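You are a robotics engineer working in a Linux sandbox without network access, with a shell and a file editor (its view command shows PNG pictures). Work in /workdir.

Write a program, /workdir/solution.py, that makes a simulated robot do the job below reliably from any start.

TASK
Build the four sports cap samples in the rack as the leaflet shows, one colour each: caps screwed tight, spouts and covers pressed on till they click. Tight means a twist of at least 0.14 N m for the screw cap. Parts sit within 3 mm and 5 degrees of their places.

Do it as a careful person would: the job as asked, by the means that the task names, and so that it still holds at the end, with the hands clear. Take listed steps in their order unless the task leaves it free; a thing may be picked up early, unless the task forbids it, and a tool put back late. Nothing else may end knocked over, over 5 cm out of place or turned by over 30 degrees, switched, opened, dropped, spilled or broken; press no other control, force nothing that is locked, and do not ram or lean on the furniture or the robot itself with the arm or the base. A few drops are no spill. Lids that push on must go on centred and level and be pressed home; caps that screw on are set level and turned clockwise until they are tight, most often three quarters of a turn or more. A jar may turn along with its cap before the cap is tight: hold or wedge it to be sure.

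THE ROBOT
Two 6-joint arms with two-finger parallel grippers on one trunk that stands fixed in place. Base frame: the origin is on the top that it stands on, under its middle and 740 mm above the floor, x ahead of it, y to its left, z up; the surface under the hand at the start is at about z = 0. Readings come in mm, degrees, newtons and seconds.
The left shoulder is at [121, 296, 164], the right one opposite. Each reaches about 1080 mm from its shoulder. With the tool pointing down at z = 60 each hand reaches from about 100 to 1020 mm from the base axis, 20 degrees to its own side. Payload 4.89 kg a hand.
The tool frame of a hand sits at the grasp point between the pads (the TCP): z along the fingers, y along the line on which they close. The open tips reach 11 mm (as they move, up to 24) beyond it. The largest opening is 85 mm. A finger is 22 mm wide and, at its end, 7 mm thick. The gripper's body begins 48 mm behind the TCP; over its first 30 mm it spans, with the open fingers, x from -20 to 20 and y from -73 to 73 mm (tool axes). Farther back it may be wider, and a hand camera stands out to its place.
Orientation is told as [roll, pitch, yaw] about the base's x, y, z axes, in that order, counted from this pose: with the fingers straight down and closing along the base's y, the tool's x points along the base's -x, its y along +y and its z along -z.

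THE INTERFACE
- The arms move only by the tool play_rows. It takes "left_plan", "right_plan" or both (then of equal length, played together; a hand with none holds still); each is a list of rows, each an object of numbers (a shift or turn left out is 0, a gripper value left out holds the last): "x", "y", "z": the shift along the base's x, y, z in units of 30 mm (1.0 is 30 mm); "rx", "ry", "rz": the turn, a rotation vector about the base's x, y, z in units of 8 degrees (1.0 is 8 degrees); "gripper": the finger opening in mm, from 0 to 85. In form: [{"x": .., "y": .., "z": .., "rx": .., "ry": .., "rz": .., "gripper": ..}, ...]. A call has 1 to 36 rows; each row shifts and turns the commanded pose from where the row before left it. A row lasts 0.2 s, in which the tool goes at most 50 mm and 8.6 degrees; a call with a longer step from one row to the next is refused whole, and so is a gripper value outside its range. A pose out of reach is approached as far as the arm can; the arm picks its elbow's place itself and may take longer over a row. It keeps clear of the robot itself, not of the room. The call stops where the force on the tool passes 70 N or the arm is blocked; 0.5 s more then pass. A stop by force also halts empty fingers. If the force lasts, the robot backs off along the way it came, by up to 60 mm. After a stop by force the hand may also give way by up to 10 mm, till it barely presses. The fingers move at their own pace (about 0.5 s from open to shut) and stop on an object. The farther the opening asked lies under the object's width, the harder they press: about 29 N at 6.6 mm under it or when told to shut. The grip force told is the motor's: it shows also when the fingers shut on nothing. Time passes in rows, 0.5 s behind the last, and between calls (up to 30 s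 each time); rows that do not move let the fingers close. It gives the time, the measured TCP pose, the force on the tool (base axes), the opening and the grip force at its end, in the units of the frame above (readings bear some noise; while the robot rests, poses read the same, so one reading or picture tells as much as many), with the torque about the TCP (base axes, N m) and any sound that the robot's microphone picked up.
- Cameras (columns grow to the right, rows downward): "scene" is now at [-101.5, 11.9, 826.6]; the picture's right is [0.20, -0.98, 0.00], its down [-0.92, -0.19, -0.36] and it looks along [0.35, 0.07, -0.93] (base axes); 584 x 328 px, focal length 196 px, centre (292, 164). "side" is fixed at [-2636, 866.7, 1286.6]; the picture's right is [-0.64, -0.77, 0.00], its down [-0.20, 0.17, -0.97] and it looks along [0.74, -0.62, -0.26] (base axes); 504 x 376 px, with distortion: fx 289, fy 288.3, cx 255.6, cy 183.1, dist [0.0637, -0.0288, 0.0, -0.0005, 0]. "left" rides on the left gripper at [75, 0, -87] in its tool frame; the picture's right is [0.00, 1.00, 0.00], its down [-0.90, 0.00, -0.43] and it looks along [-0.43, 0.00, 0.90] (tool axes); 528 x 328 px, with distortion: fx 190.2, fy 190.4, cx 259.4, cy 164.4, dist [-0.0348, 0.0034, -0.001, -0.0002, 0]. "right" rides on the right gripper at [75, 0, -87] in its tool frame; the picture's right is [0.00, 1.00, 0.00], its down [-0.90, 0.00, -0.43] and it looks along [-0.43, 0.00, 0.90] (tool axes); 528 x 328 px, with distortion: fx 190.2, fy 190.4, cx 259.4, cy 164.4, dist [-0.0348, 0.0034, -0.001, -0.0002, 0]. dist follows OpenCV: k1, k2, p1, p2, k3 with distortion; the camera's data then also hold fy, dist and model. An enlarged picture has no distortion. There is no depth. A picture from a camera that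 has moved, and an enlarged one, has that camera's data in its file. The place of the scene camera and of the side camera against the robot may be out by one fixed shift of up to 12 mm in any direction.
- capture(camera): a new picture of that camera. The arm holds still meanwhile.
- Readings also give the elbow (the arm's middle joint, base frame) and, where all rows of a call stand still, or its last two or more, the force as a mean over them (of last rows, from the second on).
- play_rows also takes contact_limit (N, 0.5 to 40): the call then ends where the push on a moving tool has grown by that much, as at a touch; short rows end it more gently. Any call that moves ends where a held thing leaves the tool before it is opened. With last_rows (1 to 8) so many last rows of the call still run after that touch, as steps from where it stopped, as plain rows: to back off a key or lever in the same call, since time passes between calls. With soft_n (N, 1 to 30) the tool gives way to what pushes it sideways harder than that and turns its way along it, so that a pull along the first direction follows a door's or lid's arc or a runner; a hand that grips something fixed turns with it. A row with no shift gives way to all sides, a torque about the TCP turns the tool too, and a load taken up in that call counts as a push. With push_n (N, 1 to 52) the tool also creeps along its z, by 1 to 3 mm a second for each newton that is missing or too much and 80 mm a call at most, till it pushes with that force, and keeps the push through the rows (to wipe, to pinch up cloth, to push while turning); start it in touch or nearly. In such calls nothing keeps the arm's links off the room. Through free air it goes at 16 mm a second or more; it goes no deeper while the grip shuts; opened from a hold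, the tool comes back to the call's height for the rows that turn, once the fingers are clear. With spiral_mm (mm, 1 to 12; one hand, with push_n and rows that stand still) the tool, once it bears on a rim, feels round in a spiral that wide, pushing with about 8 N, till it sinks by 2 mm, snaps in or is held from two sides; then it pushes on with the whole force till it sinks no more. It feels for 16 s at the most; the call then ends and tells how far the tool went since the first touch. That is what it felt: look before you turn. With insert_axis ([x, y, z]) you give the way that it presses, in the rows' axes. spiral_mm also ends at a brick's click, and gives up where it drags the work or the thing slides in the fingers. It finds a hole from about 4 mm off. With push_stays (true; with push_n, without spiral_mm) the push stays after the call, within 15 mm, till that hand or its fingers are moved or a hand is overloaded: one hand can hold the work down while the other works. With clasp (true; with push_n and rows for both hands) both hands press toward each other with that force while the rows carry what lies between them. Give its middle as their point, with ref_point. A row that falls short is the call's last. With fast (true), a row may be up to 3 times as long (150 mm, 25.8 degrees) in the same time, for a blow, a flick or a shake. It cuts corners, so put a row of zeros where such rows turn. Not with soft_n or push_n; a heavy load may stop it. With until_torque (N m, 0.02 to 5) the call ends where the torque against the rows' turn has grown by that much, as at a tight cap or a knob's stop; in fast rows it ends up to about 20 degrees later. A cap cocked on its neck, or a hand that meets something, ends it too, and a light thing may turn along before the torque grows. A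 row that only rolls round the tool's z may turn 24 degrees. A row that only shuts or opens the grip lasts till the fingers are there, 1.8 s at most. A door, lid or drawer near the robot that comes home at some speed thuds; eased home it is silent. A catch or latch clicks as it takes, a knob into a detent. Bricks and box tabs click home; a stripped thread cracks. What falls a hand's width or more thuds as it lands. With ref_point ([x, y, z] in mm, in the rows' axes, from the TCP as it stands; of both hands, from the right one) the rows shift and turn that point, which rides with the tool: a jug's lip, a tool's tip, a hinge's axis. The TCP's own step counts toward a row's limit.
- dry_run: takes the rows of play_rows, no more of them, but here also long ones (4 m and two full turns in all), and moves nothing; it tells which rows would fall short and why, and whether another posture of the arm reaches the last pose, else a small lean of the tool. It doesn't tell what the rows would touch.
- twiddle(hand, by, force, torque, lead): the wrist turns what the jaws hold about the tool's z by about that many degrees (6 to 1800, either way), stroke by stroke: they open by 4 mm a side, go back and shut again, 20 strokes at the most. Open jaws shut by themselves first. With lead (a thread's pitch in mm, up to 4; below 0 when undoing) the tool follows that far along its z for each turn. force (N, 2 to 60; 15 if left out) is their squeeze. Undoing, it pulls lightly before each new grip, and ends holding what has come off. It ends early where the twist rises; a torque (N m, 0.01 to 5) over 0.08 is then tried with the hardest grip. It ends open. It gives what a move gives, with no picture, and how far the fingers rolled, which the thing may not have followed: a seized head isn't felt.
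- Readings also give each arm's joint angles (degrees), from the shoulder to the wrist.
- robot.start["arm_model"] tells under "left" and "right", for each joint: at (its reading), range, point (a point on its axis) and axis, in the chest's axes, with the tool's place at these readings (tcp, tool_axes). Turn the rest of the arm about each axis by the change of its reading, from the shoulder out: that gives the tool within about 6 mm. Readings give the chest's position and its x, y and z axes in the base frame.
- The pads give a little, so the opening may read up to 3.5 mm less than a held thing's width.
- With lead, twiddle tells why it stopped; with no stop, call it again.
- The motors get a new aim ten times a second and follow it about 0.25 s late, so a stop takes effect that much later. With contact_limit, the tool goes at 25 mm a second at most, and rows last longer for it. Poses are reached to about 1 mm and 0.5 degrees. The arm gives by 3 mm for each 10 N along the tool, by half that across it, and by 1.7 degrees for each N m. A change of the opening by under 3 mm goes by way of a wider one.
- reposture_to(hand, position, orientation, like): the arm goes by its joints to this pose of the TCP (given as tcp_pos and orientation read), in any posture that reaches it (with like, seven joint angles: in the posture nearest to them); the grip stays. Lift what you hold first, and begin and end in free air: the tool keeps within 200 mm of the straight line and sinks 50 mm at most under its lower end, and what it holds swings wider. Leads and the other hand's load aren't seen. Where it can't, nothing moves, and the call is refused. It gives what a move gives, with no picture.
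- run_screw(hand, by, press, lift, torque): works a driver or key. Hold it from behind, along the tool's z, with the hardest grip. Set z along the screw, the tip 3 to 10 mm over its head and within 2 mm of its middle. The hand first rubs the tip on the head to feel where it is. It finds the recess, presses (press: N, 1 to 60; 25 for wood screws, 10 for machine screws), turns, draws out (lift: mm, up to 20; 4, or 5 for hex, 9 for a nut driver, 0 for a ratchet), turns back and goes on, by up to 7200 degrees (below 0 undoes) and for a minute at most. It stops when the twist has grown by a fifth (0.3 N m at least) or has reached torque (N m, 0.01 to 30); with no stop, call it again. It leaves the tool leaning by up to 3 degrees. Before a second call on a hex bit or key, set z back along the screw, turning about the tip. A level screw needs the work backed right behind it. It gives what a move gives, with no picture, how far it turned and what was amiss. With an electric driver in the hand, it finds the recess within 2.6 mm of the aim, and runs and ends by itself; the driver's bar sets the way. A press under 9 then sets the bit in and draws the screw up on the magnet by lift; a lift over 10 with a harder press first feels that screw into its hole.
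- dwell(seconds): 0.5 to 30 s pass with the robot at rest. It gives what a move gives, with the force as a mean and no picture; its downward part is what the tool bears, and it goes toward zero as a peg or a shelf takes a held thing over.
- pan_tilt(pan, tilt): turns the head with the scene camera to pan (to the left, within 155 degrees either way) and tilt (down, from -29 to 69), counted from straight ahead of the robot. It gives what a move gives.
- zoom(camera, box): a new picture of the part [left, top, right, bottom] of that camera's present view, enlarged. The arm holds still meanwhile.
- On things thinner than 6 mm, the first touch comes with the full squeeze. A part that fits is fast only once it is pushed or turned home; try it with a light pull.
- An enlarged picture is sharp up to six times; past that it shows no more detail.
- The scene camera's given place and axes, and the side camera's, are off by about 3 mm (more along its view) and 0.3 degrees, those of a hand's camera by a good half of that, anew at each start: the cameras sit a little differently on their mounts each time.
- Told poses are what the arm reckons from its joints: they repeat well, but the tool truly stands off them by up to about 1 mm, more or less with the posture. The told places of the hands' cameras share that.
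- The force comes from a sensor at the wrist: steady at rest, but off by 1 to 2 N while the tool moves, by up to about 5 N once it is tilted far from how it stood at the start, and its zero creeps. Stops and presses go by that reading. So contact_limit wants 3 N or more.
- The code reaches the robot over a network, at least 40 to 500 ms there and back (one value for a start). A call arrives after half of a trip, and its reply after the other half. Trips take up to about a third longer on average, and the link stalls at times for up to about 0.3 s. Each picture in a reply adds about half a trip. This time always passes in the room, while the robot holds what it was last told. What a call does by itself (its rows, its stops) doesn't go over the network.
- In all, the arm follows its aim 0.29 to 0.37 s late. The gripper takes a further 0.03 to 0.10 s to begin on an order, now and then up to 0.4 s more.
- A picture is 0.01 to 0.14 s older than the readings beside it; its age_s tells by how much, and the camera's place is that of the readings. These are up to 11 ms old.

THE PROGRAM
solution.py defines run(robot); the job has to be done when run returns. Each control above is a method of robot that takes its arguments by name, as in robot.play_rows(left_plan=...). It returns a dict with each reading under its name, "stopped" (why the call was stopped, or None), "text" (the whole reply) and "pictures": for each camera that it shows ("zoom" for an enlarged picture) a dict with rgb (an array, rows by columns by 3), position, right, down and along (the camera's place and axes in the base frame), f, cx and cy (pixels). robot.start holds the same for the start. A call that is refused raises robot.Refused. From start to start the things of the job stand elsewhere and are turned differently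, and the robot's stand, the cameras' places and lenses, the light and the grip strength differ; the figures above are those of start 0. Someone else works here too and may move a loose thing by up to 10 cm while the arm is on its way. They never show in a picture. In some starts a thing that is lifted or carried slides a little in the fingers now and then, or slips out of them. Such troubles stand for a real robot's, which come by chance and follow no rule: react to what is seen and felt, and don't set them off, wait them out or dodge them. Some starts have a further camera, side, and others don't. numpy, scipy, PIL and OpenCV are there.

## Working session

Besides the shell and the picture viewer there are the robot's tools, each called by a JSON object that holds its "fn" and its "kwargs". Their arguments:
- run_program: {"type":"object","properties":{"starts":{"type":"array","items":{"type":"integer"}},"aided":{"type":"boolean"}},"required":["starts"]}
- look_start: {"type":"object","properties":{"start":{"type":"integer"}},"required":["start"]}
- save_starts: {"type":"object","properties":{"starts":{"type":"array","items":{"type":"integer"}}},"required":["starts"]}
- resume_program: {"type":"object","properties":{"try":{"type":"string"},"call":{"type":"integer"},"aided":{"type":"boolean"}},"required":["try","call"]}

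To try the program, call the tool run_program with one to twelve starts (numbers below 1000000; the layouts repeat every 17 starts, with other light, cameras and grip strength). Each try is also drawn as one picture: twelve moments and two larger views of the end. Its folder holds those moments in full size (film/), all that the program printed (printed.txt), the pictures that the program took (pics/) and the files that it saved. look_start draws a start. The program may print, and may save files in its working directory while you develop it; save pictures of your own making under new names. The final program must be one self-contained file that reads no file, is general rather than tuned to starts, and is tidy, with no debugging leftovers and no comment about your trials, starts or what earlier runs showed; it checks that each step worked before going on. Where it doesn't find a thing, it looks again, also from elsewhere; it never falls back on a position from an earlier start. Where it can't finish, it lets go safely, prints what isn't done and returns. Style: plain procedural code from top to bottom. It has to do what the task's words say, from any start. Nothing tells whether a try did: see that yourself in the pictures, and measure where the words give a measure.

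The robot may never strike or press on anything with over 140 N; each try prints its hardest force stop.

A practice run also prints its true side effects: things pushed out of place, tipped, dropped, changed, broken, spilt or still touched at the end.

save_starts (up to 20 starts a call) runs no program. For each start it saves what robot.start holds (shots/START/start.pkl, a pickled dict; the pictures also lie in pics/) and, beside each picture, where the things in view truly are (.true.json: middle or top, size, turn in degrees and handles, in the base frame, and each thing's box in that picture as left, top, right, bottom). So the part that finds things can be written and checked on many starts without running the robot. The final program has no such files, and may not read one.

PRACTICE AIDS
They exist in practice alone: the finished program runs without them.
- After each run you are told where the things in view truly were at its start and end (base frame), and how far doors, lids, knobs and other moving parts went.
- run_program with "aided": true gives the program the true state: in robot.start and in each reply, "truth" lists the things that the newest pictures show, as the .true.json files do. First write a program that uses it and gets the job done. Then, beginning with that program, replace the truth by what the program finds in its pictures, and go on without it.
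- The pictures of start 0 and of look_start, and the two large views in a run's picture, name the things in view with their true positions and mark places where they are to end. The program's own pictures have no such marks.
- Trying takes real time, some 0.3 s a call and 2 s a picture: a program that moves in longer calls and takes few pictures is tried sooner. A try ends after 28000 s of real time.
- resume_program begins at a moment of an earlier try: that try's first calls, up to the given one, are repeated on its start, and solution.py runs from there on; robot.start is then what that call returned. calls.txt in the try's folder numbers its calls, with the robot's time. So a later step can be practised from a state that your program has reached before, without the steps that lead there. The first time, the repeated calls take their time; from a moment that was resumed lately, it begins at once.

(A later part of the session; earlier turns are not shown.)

View /workdir/pics/m1.png

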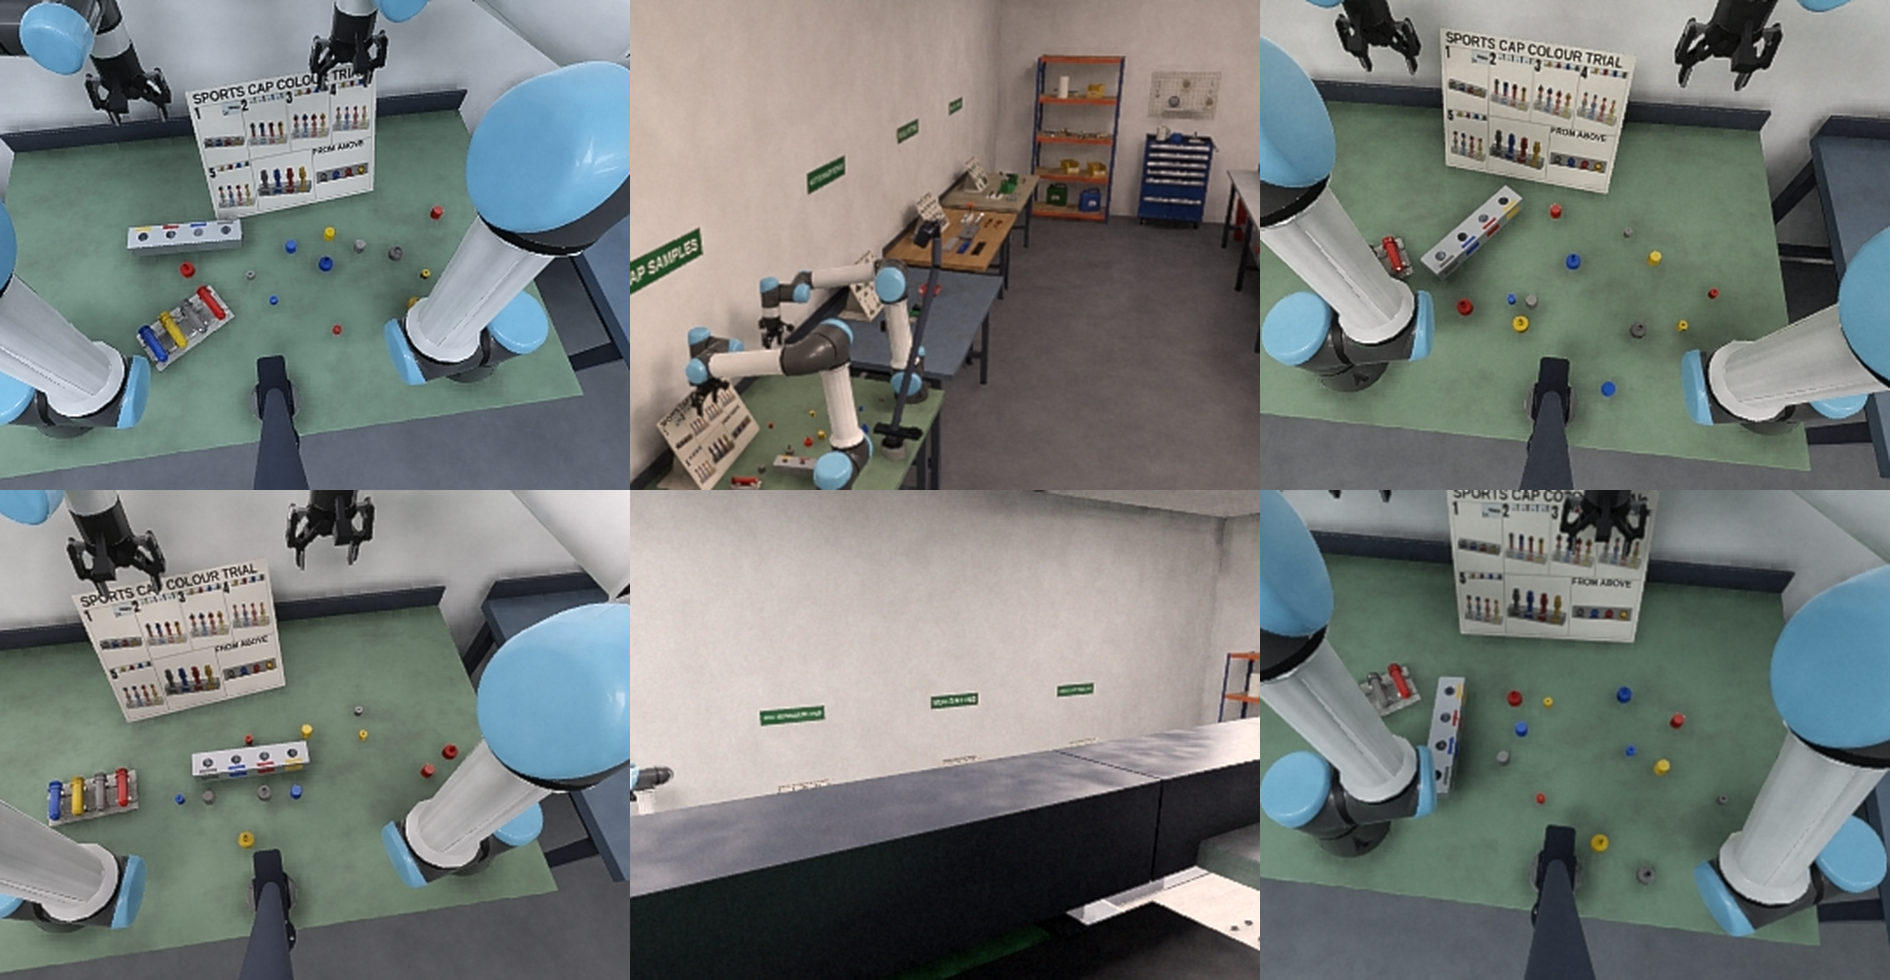

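View /workdir/pics/m2.png

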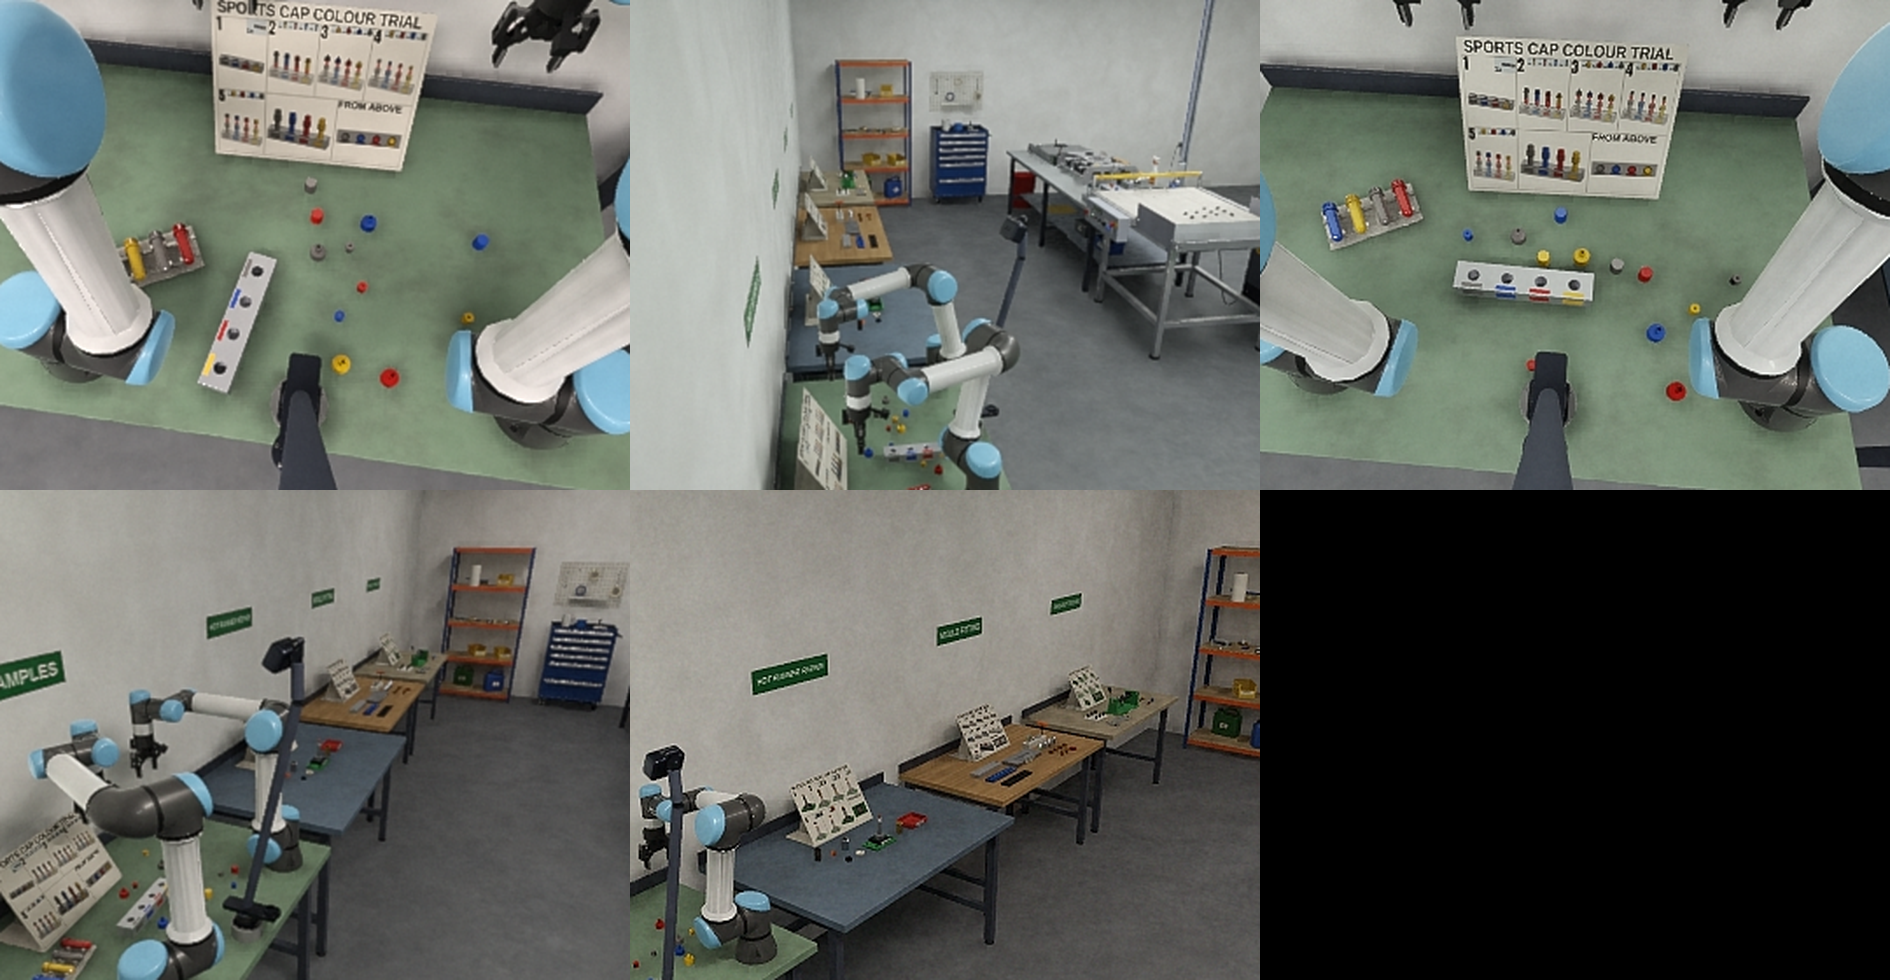

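```bash
cd /workdir; cat > solution.py <<'E'
import numpy as np
def run(robot):
    for b in ([255,20,375,125],[262,35,322,85],[310,40,370,90],[258,70,318,120],[300,75,360,125],[230,135,300,215]):
        r=robot.zoom(camera='scene',box=b)
        print(r['text'],{k:(v if k!='rgb' else v.shape) for k,v in r['pictures']['zoom'].items()})
    r=robot.play_rows(left_plan=[dict(x=-1.0,y=-0.4,z=-0.5)]*8)
    print(r['text'],r['pictures'].keys())
    r=robot.capture(camera='left')
    print(r['text'],r['pictures'].keys())
    r=robot.zoom(camera='left',box=[160,0,360,200])
    print(r['text'],{k:(v if k!='rgb' else v.shape) for k,v in r['pictures']['zoom'].items()})
    r=robot.dry_run(left_plan=[dict(x=-10.0,y=-0.4,z=-0.5)])
    print(r)
    print([a for a in dir(robot)])
E
```

```text
(no output)
```

{"fn": "run_program", "kwargs": {"starts": [0], "aided": true}}

```text
start 0: the program ran to its end; ended at 6 s after 10 calls; force stops 0; side effects: none; picture: runs/002_start0/film.png
truly, at the start (base frame, mm): sample rack middle [118.0, 186.0, 21.0], turned -13.0 degrees; preform middle [270.0, 347.0, 24.0], turned -105.0 degrees; preform middle [296.0, 444.0, 24.0], turned -105.0 degrees; preform middle [257.0, 299.0, 24.0], turned -105.0 degrees; preform middle [283.0, 396.0, 24.0], turned -105.0 degrees; screw cap middle [386.0, -97.0, 17.0], turned 77.0 degrees; dust cover middle [272.0, 45.0, 12.0], turned -68.0 degrees; screw cap middle [222.0, -347.0, 17.0], turned -154.0 degrees; spout middle [385.0, 58.0, 9.0], turned -61.0 degrees; dust cover middle [181.0, -78.0, 12.0], turned -126.0 degrees; screw cap middle [257.0, -33.0, 17.0], turned 123.0 degrees; spout middle [343.0, 66.0, 9.0], turned 102.0 degrees; dust cover middle [44.0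, -107.0, 12.0], turned -49.0 degrees; screw cap middle [386.0, -232.0, 17.0], turned 17.0 degrees; dust cover middle [104.0, -61.0, 12.0], turned -7.0 degrees; leaflet middle [596.0, 73.0, 133.0], turned -94.0 degrees
truly, at the end (base frame, mm): sample rack middle [118.0, 186.0, 21.0], turned -13.0 degrees; preform middle [270.0, 347.0, 24.0], turned -105.0 degrees; preform middle [296.0, 444.0, 24.0], turned -105.0 degrees; preform middle [257.0, 299.0, 24.0], turned -105.0 degrees; preform middle [283.0, 396.0, 24.0], turned -105.0 degrees; screw cap middle [386.0, -97.0, 17.0], turned 77.0 degrees; dust cover middle [272.0, 45.0, 12.0], turned -68.0 degrees; screw cap middle [222.0, -347.0, 17.0], turned -154.0 degrees; spout middle [385.0, 58.0, 9.0], turned -61.0 degrees; dust cover middle [181.0, -78.0, 12.0], turned -126.0 degrees; screw cap middle [257.0, -33.0, 17.0], turned 123.0 degrees; spout middle [343.0, 66.0, 9.0], turned 102.0 degrees; dust cover middle [44.0, -107.0, 12.0], turned -49.0 degrees; screw cap middle [386.0, -232.0, 17.0], turned 17.0 degrees; dust cover middle [104.0, -61.0, 12.0], turned -7.0 degrees; preform cradle middle [278.0, 371.0, 12.0], turned -105.0 degrees
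 {'name': 'preform', 'centre': [270.0, 347.0, 24.0], 'size': [33.0, 33.0, 93.0], 'yaw': -105.0, 'tilt': 90, 'foot_top_z': [6.0, 41.0]}, {'name': 'preform', 'centre': [296.0, 444.0, 24.0], 'size': [33.0, 33.0, 93.0], 'yaw': -105.0, 'tilt': 90, 'foot_top_z': [6.0, 41.0]}, {'name': 'preform', 'centre': [257.0, 299.0, 24.0], 'size': [33.0, 33.0, 93.0], 'yaw': -105.0, 'tilt': 90, 'foot_top_z': [6.0, 41.0]}, {'name': 'preform', 'centre': [283.0, 396.0, 24.0], 'size': [33.0, 33.0, 93.0], 'yaw': -105.0, 'tilt': 90, 'foot_top_z': [6.0, 41.0]}, {'name': 'screw cap', 'centre': [386.0, -97.0, 17.0], 'size': [34.0, 34.0, 34.0], 'yaw': 77.0, 'tilt': 0, 'foot_top_z': [0.0, 34.0]}, {'name': 'dust cover', 'centre': [272.0, 45.0, 12.0], 'size': [28.0, 28.0, 24.0], 'yaw': -68.0, 'tilt': 0, 'foot_top_z': [0.0, 24.0]}, {'name': 'screw cap', 'centre': [222.0, -347.0, 17.0], 'size': [34.0, 34.0, 34.0], 'yaw': -154.0, 'tilt': 0, 'foot_top_z': [0.0, 34.0]}, {'name': 'spout', 'centre': [385.0, 58.0, 9.0], 'size': [19.0, 19.0, 18.0], 'yaw': -61.0, 'tilt': 0, 'foot_top_z': [0.0, 18.0]}, {'name': 'dust cover', 'centre': [181.0, -78.0, 12.0], 'size': [28.0, 28.0, 24.0], 'yaw': -126.0, 'tilt': 0, 'foot_top_z': [0.0, 24.0]}, {'name': 'screw cap', 'centre': [257.0, -33.0, 17.0], 'size': [34.0, 34.0, 34.0], 'yaw': 123.0, 'tilt': 0, 'foot_top_z': [0.0, 34.0]}, {'name': 'spout', 'centre': [343.0, 66.0, 9.0], 'size': [19.0, 19.0, 18.0], 'yaw': 102.0, 'tilt': 0, 'foot_top_z': [0.0, 18.0]}, {'name': 'dust cover', 'centre': [44.0, -107.0, 12.0], 'size': [28.0, 28.0, 24.0], 'yaw': -49.0, 'tilt': 0, 'foot_top_z': [0.0, 24.0]}, {'name': 'screw cap', 'centre': [386.0, -232.0, 17.0], 'size': [34.0, 34.0, 34.0], 'yaw': 17.0, 'tilt': 0, 'foot_top_z': [0.0, 34.0]}, {'name': 'dust cover', 'centre': [104.0, -61.0, 12.0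], 'size': [28.0, 28.0, 24.0], 'yaw': -7.0, 'tilt': 0, 'foot_top_z': [0.0, 24.0]}, {'name': 'preform cradle', 'centre': [278.0, 371.0, 12.0], 'size': [200.0, 100.0, 23.0], 'yaw': -105.0, 'tilt': 0, 'foot_top_z': [0.0, 23.0]}], 'pictures': {}}
['Refused', '__class__', '__delattr__', '__dict__', '__dir__', '__doc__', '__eq__', '__firstlineno__', '__format__', '__ge__', '__getattr__', '__getattribute__', '__getstate__', '__gt__', '__hash__', '__init__', '__init_subclass__', '__le__', '__lt__', '__module__', '__ne__', '__new__', '__reduce__', '__reduce_ex__', '__repr__', '__setattr__', '__sizeof__', '__static_attributes__', '__str__', '__subclasshook__', '__weakref__', '_answer', '_n', 'start']
```

```bash
cd /workdir; ls -R runs/002_start0; cat runs/002_start0/calls.txt; cut -c1-900 runs/002_start0/printed.txt
```

```text
runs/002_start0:
calls.txt
film
film.png
pics
printed.txt
solution.py

runs/002_start0/film:
00_0s.png
01_0s.png
02_0s.png
03_5s.png
04_5s.png
05_5s.png
06_5s.png
07_5s.png
08_5s.png
09_6s.png
10_6s.png
11_6s.png

runs/002_start0/pics:
000_left.json
000_left.png
000_right.json
000_right.png
000_scene.json
000_scene.png
000_side.json
000_side.png
001_zoom.json
001_zoom.png
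002_zoom.json
002_zoom.png
003_zoom.json
003_zoom.png
004_zoom.json
004_zoom.png
005_zoom.json
005_zoom.png
006_zoom.json
006_zoom.png
008_left.json
008_left.png
009_zoom.json
009_zoom.png
1 0.1 s zoom
2 0.6 s zoom
3 0.9 s zoom
4 1.3 s zoom
5 1.6 s zoom
6 2.0 s zoom
7 4.7 s play_rows
8 4.9 s capture
9 5.3 s zoom
10 5.6 s dry_run
3.12 times; it has an f, cx and cy of its own {'position': array([-101.5,   11.9,  826.6]), 'right': array([ 0.1992, -0.98  ,  0.    ]), 'down': array([-0.9158, -0.1862, -0.3558]), 'along': array([ 0.3487,  0.0709, -0.9346]), 'f': 612.6, 'cx': 220.2, 'cy': 449.8, 'age_s': 0.035, 'rgb': (328, 584, 3)}
6.56 times; it has an f, cx and cy of its own {'position': array([-101.5,   11.9,  826.6]), 'right': array([ 0.1992, -0.98  ,  0.    ]), 'down': array([-0.9158, -0.1862, -0.3558]), 'along': array([ 0.3487,  0.0709, -0.9346]), 'f': 1286.4, 'cx': 292.0, 'cy': 846.2, 'age_s': 0.033, 'rgb': (328, 584, 3)}
6.56 times; it has an f, cx and cy of its own {'position': array([-101.5,   11.9,  826.6]), 'right': array([ 0.1992, -0.98  ,  0.    ]), 'down': array([-0.9158, -0.1862, -0.3558]), 'along': array([ 0.3487,  0.0709, -0.9346]), 'f': 1286.4, 'cx': -22.9, 'cy': 813.4, 'age_s': 0.018, 'rgb': (328, 584, 3)}
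6.56 times; it has an f, cx and cy of its own {'position': array([-101.5,   11.9,  826.6]), 'right': array([ 0.1992, -0.98  ,  0.    ]), 'down': array([-0.9158, -0.1862, -0.3558]), 'along': array([ 0.3487,  0.0709, -0.9346]), 'f': 1286.4, 'cx': 318.2, 'cy': 616.6, 'age_s': 0.023, 'rgb': (328, 584, 3)}
6.56 times; it has an f, cx and cy of its own {'position': array([-101.5,   11.9,  826.6]), 'right': array([ 0.1992, -0.98  ,  0.    ]), 'down': array([-0.9158, -0.1862, -0.3558]), 'along': array([ 0.3487,  0.0709, -0.9346]), 'f': 1286.4, 'cx': 42.7, 'cy': 583.8, 'age_s': 0.04, 'rgb': (328, 584, 3)}
4.10 times; it has an f, cx and cy of its own {'position': array([-101.5,   11.9,  826.6]), 'right': array([ 0.1992, -0.98  ,  0.    ]), 'down': array([-0.9158, -0.1862, -0.3558]), 'along': array([ 0.3487,  0.0709, -0.9346]), 'f': 804.0, 'cx': 402.7, 'cy': 118.9, 'age_s': 0.032, 'rgb': (328, 584, 3)}
clock: 4.7
left_tcp_pos: [238.6, 382.1, 209.9]
left_orientation: [0.1, -0.2, 0.1]
left_ft_force: [-0.6, 0.6, 0.4]
left_ft_torque: [-0.07, -0.05, -0.01]
left_opening: 85.0
left_grasp_force: 0.2
left_joint angles: [-35.3, -58.7, 0.0, 138.9, 80.4, 89.9, -35.2]
left_elbow: [-232.1, 204.1, 385.0]
right_tcp_pos: [553.8, -88.2, 307.4]
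right_orientation: [0.1, -0.1, 0.0]
right_ft_force: [-0.5, -0.4, 0.1]
right_ft_torque: [0.07, -0.07, 0.0]
right_opening: 85.0
right_grasp_force: 0.0
right_joint angles: [20.8, 12.0, 0.0, 82.4, 94.5, 89.9, 20.8]
right_elbow: [139.9, -382.1, 579.9]
left joints allow a turn about the tool's z of: [10.0, -80.0]
chest position: [0.0, 0.2, 163.8]
chest axes: [[1.0, 0.0001, 0.0], [-0.0001, 1.0, 0.0], [0.0, 0.0, 1.0]]
head pan, tilt: [11.5, 69.2] dict_keys([])
taken dict_keys(['left'])
1.60 times; it has an f, cx and cy of its own {'position': array([164. , 381.2, 297.2]), 'right': array([-1.2e-03,  1.0e+00, -9.0e-04]), 'down': array([0.9031, 0.0015, 0.4295]), 'along': array([ 4.295e-01, -3.000e-04, -9.031e-01]), 'f': 303.8, 'cx': 262.8, 'cy': 270.7, 'age_s': 0.041, 'rgb': (328, 528, 3)}
{'stopped': None, 'text': "left hand would fall short: row 1 (row 1: the arm would meet the robot's body; short by 295.0 mm and 0.0 degrees; no clear posture reaches the last pose from here; it does with the tool turned by [0.0, -30.0, 0.0] degrees about the base axes)", 'left hand would fall short': "row 1 (row 1: the arm would meet the robot's body; short by 295.0 mm and 0.0 degrees; no clear posture reaches the last pose from here; it does with the tool turned by [0.0, -30.0, 0.0] degrees about the base axes)", 'truth': [{'name': 'sample rack', 'centre': [118.0, 186.0, 21.0], 'size': [270.0, 56.0, 42.0], 'yaw': -13.0, 'tilt': 0, 'foot_top_z': [0.0, 42.0]}, {'name': 'preform', 'centre': [270.0, 347.0, 24.0], 'size': [33.0, 33.0, 93.0], 'yaw': -105.0, 'tilt': 90, 'foot_top_z': [6.0, 41.0]}, {'name': 'preform', 'centre': [296.0, 444.0, 24.0], 'size': [33.0, 33.0, 93.0], 'yaw': -105.0, 't
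['Refused', '__class__', '__delattr__', '__dict__', '__dir__', '__doc__', '__eq__', '__firstlineno__', '__format__', '__ge__', '__getattr__', '__getattribute__', '__getstate__', '__gt__', '__hash__', '__init__', '__init_subclass__', '__le__', '__lt__', '__module__', '__ne__', '__new__', '__reduce__', '__reduce_ex__', '__repr__', '__setattr__', '__sizeof__', '__static_attributes__', '__str__', '__subclasshook__', '__weakref__', '_answer', '_n', 'start']
```

```bash
cd /workdir; cat > mont.py <<'E'
import sys
from PIL import Image, ImageDraw
def mont(files,out,cols=3,scale=1.0,label=True):
    ims=[Image.open(f).convert('RGB') for f in files]
    ims=[im.resize((int(im.width*scale),int(im.height*scale)),Image.LANCZOS) for im in ims]
    w=max(i.width for i in ims);h=max(i.height for i in ims)
    rows=(len(ims)+cols-1)//cols
    W=Image.new('RGB',(w*cols,h*rows))
    for j,im in enumerate(ims):
        if label: ImageDraw.Draw(im).text((2,2),files[j].split('/')[-1],fill=(255,0,255))
        W.paste(im,((j%cols)*w,(j//cols)*h))
    W.save(out)
if __name__=='__main__':
    mont(sys.argv[4:],sys.argv[1],int(sys.argv[2]),float(sys.argv[3]))
E
cd runs/002_start0/pics; python3 ../../../mont.py /workdir/pics/a.png 2 1.4 002_zoom.png 003_zoom.png 004_zoom.png 005_zoom.png 006_zoom.png 009_zoom.png
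```

```text
(no output)
```

View /workdir/pics/a.png

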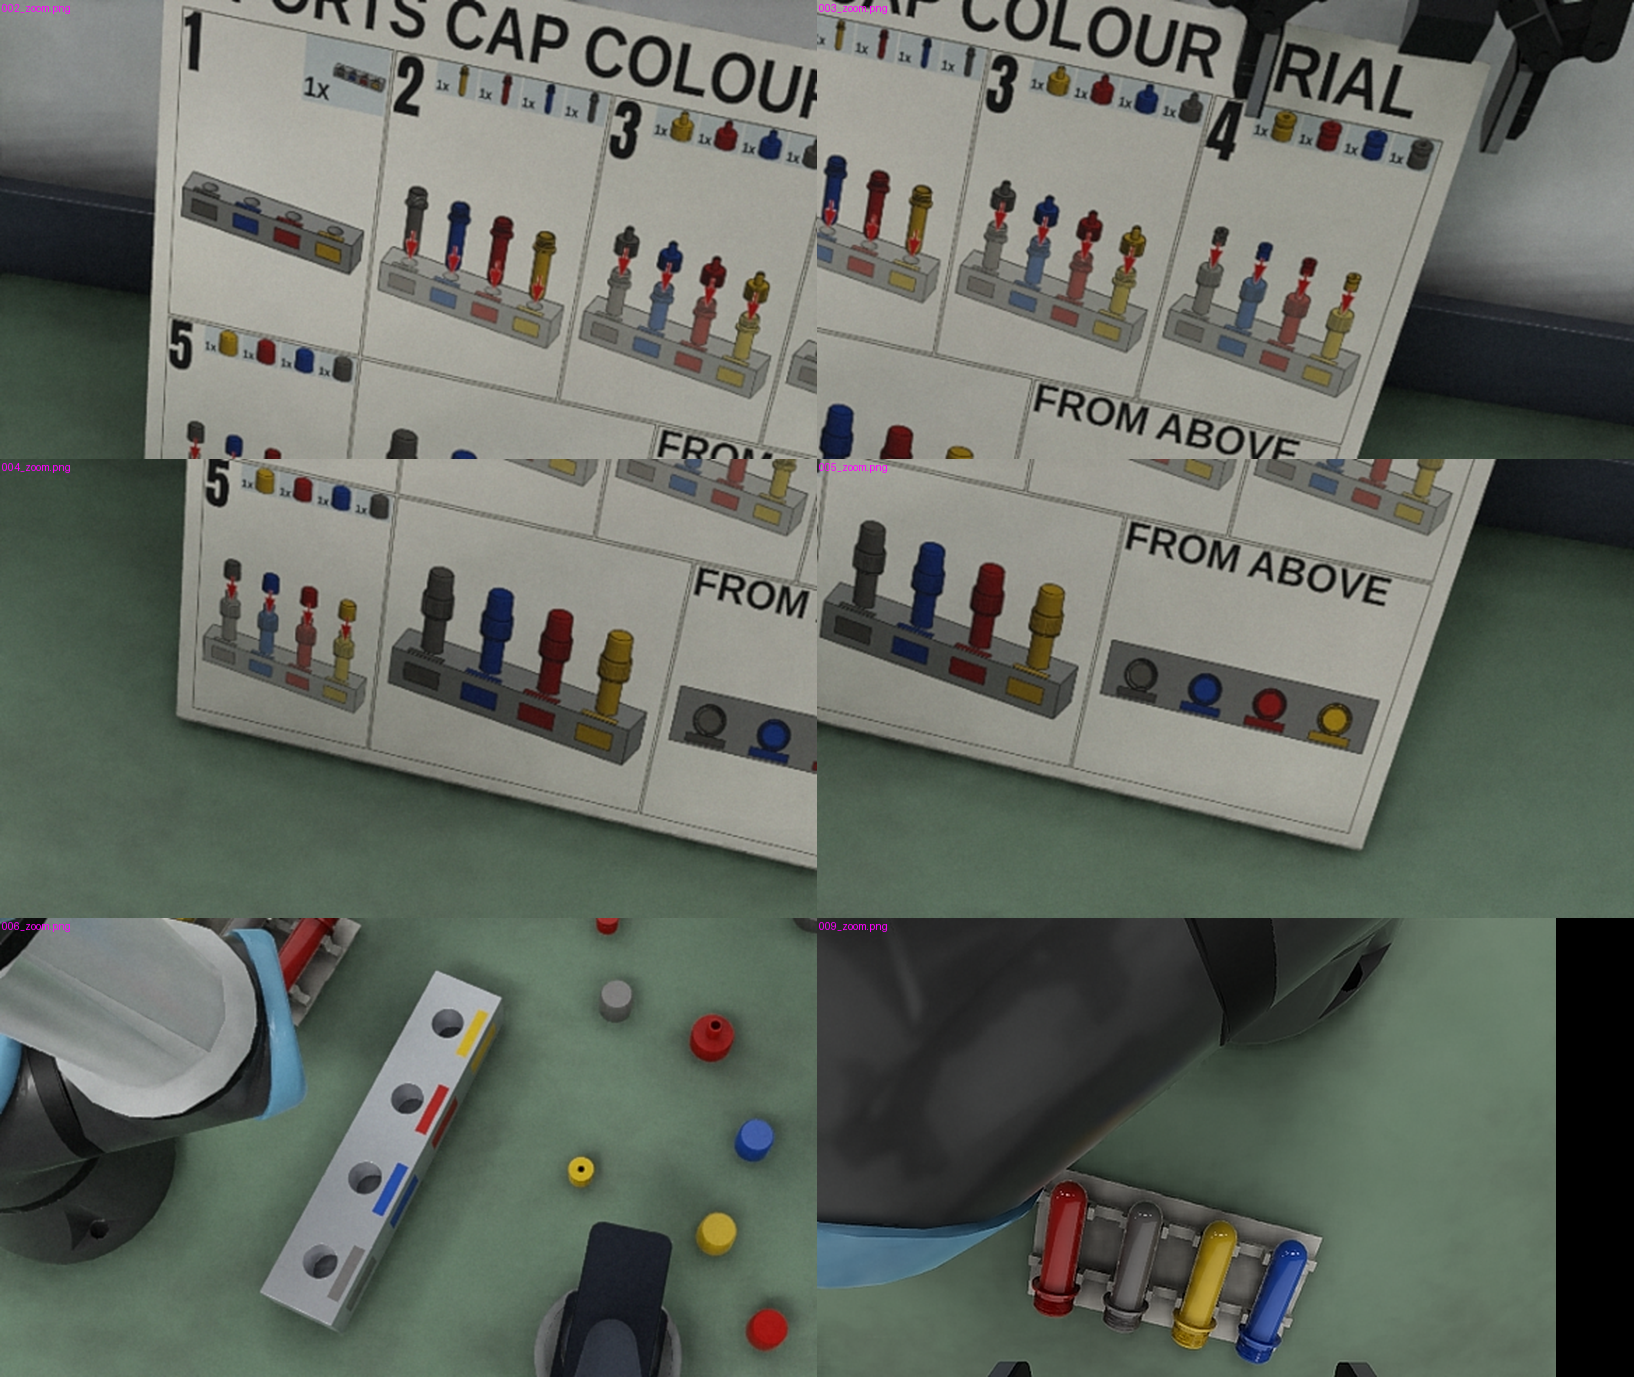

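View /workdir/runs/002_start0/film.png

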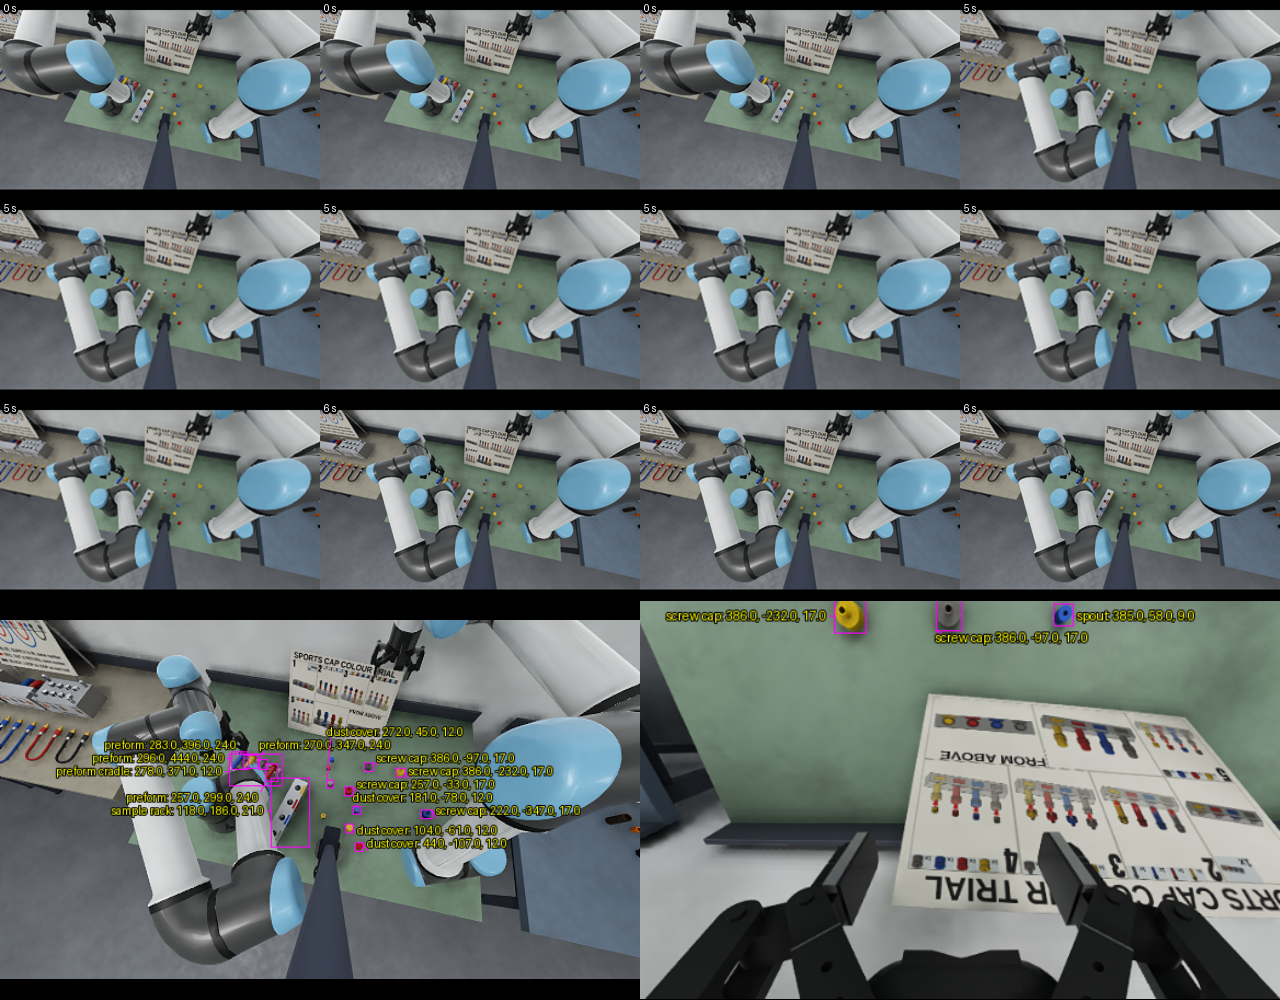

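```bash
mkdir -p /workdir/dev; cd /workdir; cat > dev/base.py <<'E'
import numpy as np, cv2, json, pickle
from scipy.spatial.transform import Rotation as Rot
DOWN=np.diag([-1.,1.,-1.])
Z=np.array([0,0,1.])
S={}
def rot(axis,deg): return Rot.from_rotvec(np.radians(deg)*np.asarray(axis,float)/np.linalg.norm(axis)).as_matrix()
def call(name,**k):
    r=getattr(S['robot'],name)(**k)
    if 'left_tcp_pos' in r: S['r']=r
    if 'truth' in r: S['truth']=r['truth']
    return r
def pose(h):
    r=S['r']; return np.array(r[h+'_tcp_pos'],float), Rot.from_euler('xyz',r[h+'_orientation'],degrees=True).as_matrix()@DOWN
def down(yaw): return rot(Z,yaw)@DOWN
def rows(p0,R0,p1,R1,step=40,turn=7,grip=None):
    d=np.asarray(p1)-p0; w=np.degrees(Rot.from_matrix(R1@R0.T).as_rotvec())
    n=max(1,int(np.ceil(max(np.linalg.norm(d)/step,np.linalg.norm(w)/turn))))
    row=dict(zip(('x','y','z','rx','ry','rz'),[float(a) for a in np.r_[d/n/30,w/n/8]]))
    if grip is not None: row['gripper']=grip
    return [dict(row) for _ in range(n)]
def show(h,tag=''):
    r=S['r']; print(tag,r['clock'],r[h+'_tcp_pos'],r[h+'_orientation'],'F',r[h+'_ft_force'],'T',r[h+'_ft_torque'],'o',r[h+'_opening'],r[h+'_grasp_force'],r['stopped'] or '',{k:v for k,v in r.items() if not k.startswith(('left_','right_','chest','head','left joints','right joints')) and k not in('text','pictures','truth','stopped','clock','arm_model')} or '')
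def move(h,p=None,R=None,step=40,turn=7,grip=None,quiet=False,**k):
    p0,R0=pose(h)
    rs=rows(p0,R0,p0 if p is None else p,R0 if R is None else R,step,turn,grip)
    for i in range(0,len(rs),36):
        r=call('play_rows',**{h+'_plan':rs[i:i+36]},**k)
        if r['stopped']: break
    if not quiet: show(h,'move')
    return r
def grip(h,w):
    r=call('play_rows',**{h+'_plan':[dict(gripper=w)]}); show(h,'grip'); return r
CAM=np.array([75,0,-87.]); CR=np.array([[0,1,0],[-0.903,0,-0.43],[-0.43,0,0.903]])
def zoom_at(h,P,mag):
    p,R=pose(h); c=CR@(R.T@(np.asarray(P)-p)-CAM); u=259.4+190.2*c[0]/c[2]; v=164.4+190.4*c[1]/c[2]
    w,hh=264/mag,164/mag
    return call('zoom',camera=h,box=[float(u-w),float(v-hh),float(u+w),float(v+hh)])['pictures']['zoom']
def things(name): return [t for t in S['truth'] if t['name']==name]
def begin(robot):
    S['robot']=robot; S['r']=robot.start; S['truth']=robot.start.get('truth')
E
cat > dev/e1.py <<'E'
def run(robot):
    begin(robot)
    call('zoom',camera='scene',box=[230,140,370,328])
    h='right'
    move(h,[300,-200,300],down(0))
    move(h,[330,-33,150],down(0))
    call('capture',camera=h)
    zoom_at(h,[300,-33,42],3)
    zoom_at(h,[300,-33,42],6)
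    move(h,[330,-33,150],down(0))
    move(h,[330,-33,150],down(0))
    # side views of the small parts
    for P in ([295,-269,17],[288,-202,9],[350,-326,12]):
        R=rot([0,1,0],25)@down(0)
        move(h,[P[0]+20,P[1],120],R)
        move(h,[P[0]+15,P[1],75],R)
        zoom_at(h,P,4)
    move(h,[350,-326,250],down(0))
    h='left'
    move(h,[380,326,250],down(0))
    move(h,[390,326,130],down(0))
    call('capture',camera=h)
    zoom_at(h,[334,301,24],2)
    zoom_at(h,[364,301,24],6)
    zoom_at(h,[304,301,24],6)
    for w in (85,60,40,20,0):
        grip(h,w); call('capture',camera=h)
E
cat dev/base.py dev/e1.py > solution.py
```

```text
(no output)
```

{"fn": "run_program", "kwargs": {"starts": [4], "aided": true}}

```text
start 4: the program ran to its end; ended at 27 s after 34 calls; force stops 0; side effects: none; picture: runs/003_start4/film.png
truly, at the start (base frame, mm): sample rack middle [300.0, 0.0, 21.0], turned -90.0 degrees; preform middle [334.0, 301.0, 24.0], turned -86.0 degrees; preform middle [326.0, 402.0, 24.0], turned -86.0 degrees; preform middle [338.0, 251.0, 24.0], turned -86.0 degrees; preform middle [330.0, 352.0, 24.0], turned -86.0 degrees; screw cap middle [273.0, -390.0, 17.0], turned 83.0 degrees; spout middle [287.0, -441.0, 9.0], turned 75.0 degrees; dust cover middle [392.0, -36.0, 12.0], turned 179.0 degrees; screw cap middle [162.0, -112.0, 17.0], turned 166.0 degrees; spout middle [106.0, -230.0, 9.0], turned -82.0 degrees; screw cap middle [295.0, -269.0, 17.0], turned -122.0 degrees; dust cover middle [220.0, 59.0, 12.0], turned 144.0 degrees; screw cap middle [217.0, -201.0, 17.0], turned 47.0 degrees; spout middle [288.0, -202.0, 9.0], turned 6.0 degrees; dust cover middle [350.0, -326.0, 12.0], turned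 66.0 degrees; leaflet middle [580.0, 8.0, 133.0], turned -80.0 degrees
truly, at the end (base frame, mm): sample rack middle [300.0, 0.0, 21.0], turned -90.0 degrees; preform middle [334.0, 301.0, 24.0], turned -86.0 degrees; preform middle [326.0, 402.0, 24.0], turned -86.0 degrees; preform middle [338.0, 251.0, 24.0], turned -86.0 degrees; preform middle [330.0, 352.0, 24.0], turned -86.0 degrees; screw cap middle [273.0, -390.0, 17.0], turned 83.0 degrees; spout middle [287.0, -441.0, 9.0], turned 75.0 degrees; dust cover middle [392.0, -36.0, 12.0], turned 179.0 degrees; screw cap middle [162.0, -112.0, 17.0], turned 166.0 degrees; spout middle [106.0, -230.0, 9.0], turned -82.0 degrees; dust cover middle [204.0, -292.0, 12.0], turned 116.0 degrees; screw cap middle [295.0, -269.0, 17.0], turned -122.0 degrees; dust cover middle [220.0, 59.0, 12.0], turned 144.0 degrees; screw cap middle [217.0, -201.0, 17.0], turned 47.0 degrees; spout middle [288.0, -202.0, 9.0], turned 6.0 degrees; dust cover middle [350.0, -326.0, 12.0], turned 66.0 degrees
move 2.6 [299.1, -200.6, 300.9] [-0.3, -0.1, 0.2] F [0.0, -0.4, 0.2] T [0.07, -0.02, -0.01] o 85.1 0.1  
move 4.5 [330.0, -33.1, 149.2] [0.1, 0.4, -0.3] F [0.5, -0.7, -0.3] T [0.11, 0.05, 0.0] o 85.1 0.0  
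move 5.8 [330.4, -33.2, 150.4] [0.3, -0.2, 0.1] F [0.0, -0.4, 0.2] T [0.05, -0.01, 0.0] o 85.1 0.0  
move 6.7 [330.4, -33.1, 150.3] [-0.2, -0.2, 0.2] F [0.2, -0.3, 0.1] T [0.06, 0.01, 0.0] o 85.1 0.0  
move 8.8 [314.3, -268.2, 120.1] [0.3, 25.0, -0.4] F [-0.1, 0.9, -0.4] T [-0.12, 0.03, 0.04] o 85.1 0.0  
move 9.8 [309.5, -269.5, 74.0] [0.0, 25.2, 0.0] F [-0.2, 0.6, 0.0] T [-0.05, -0.05, 0.01] o 85.1 0.1  
move 11.5 [308.1, -202.2, 121.0] [-0.4, 24.7, 0.0] F [0.1, 0.0, -0.8] T [0.0, 0.06, -0.03] o 85.1 0.0  
move 12.6 [303.1, -201.7, 74.0] [0.1, 25.3, 0.2] F [0.1, 0.4, 0.1] T [-0.04, -0.02, 0.01] o 85.1 0.0  
move 14.2 [369.8, -326.4, 120.9] [0.2, 25.0, -0.1] F [-0.1, 0.6, -0.5] T [-0.08, 0.03, 0.01] o 85.1 0.1  
move 15.3 [365.0, -325.7, 74.4] [0.0, 25.1, 0.0] F [0.1, 0.3, -0.3] T [-0.03, 0.01, -0.02] o 85.1 0.0  
move 17.1 [350.1, -326.5, 249.9] [-0.4, -0.3, -0.1] F [-0.1, 0.0, -0.4] T [-0.01, -0.04, -0.01] o 85.1 0.1  
move 19.6 [379.7, 326.4, 250.2] [-0.2, -0.2, 0.1] F [-0.3, -0.1, 0.0] T [0.05, -0.06, 0.0] o 85.1 0.1  
move 21.1 [390.5, 326.1, 130.2] [0.0, 0.1, 0.1] F [-0.6, 0.3, 0.5] T [-0.03, -0.08, -0.01] o 85.1 0.1  
grip 22.4 [390.4, 326.1, 130.2] [0.0, 0.0, 0.1] F [-0.6, 0.0, 0.6] T [0.01, -0.1, -0.01] o 85.1 0.0  
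grip 23.7 [390.4, 326.1, 130.2] [0.0, 0.0, 0.1] F [-0.8, -0.4, 0.7] T [0.06, -0.13, -0.01] o 60.5 0.1  
grip 24.9 [390.4, 326.1, 130.2] [0.0, 0.0, 0.1] F [-0.8, -0.2, 0.5] T [0.05, -0.11, -0.01] o 40.5 0.1  
grip 26.1 [390.4, 326.1, 130.2] [0.0, 0.0, 0.1] F [-0.6, 0.0, 0.8] T [0.02, -0.1, -0.01] o 20.5 0.1  
grip 27.3 [390.4, 326.1, 130.2] [0.0, 0.0, 0.1] F [-0.5, 0.0, 0.2] T [0.01, -0.08, -0.01] o 0.0 19.3
```

```bash
cd /workdir/runs/003_start4/pics; ls *.png; python3 ../../../mont.py /workdir/pics/a.png 3 1.15 $(ls *.png | grep -v 000_ | head -12)
```

```text
000_left.png
000_right.png
000_scene.png
001_zoom.png
004_right.png
005_zoom.png
006_zoom.png
012_zoom.png
016_zoom.png
019_zoom.png
024_left.png
025_zoom.png
026_zoom.png
027_zoom.png
030_left.png
032_left.png
034_left.png
036_left.png
038_left.png
```

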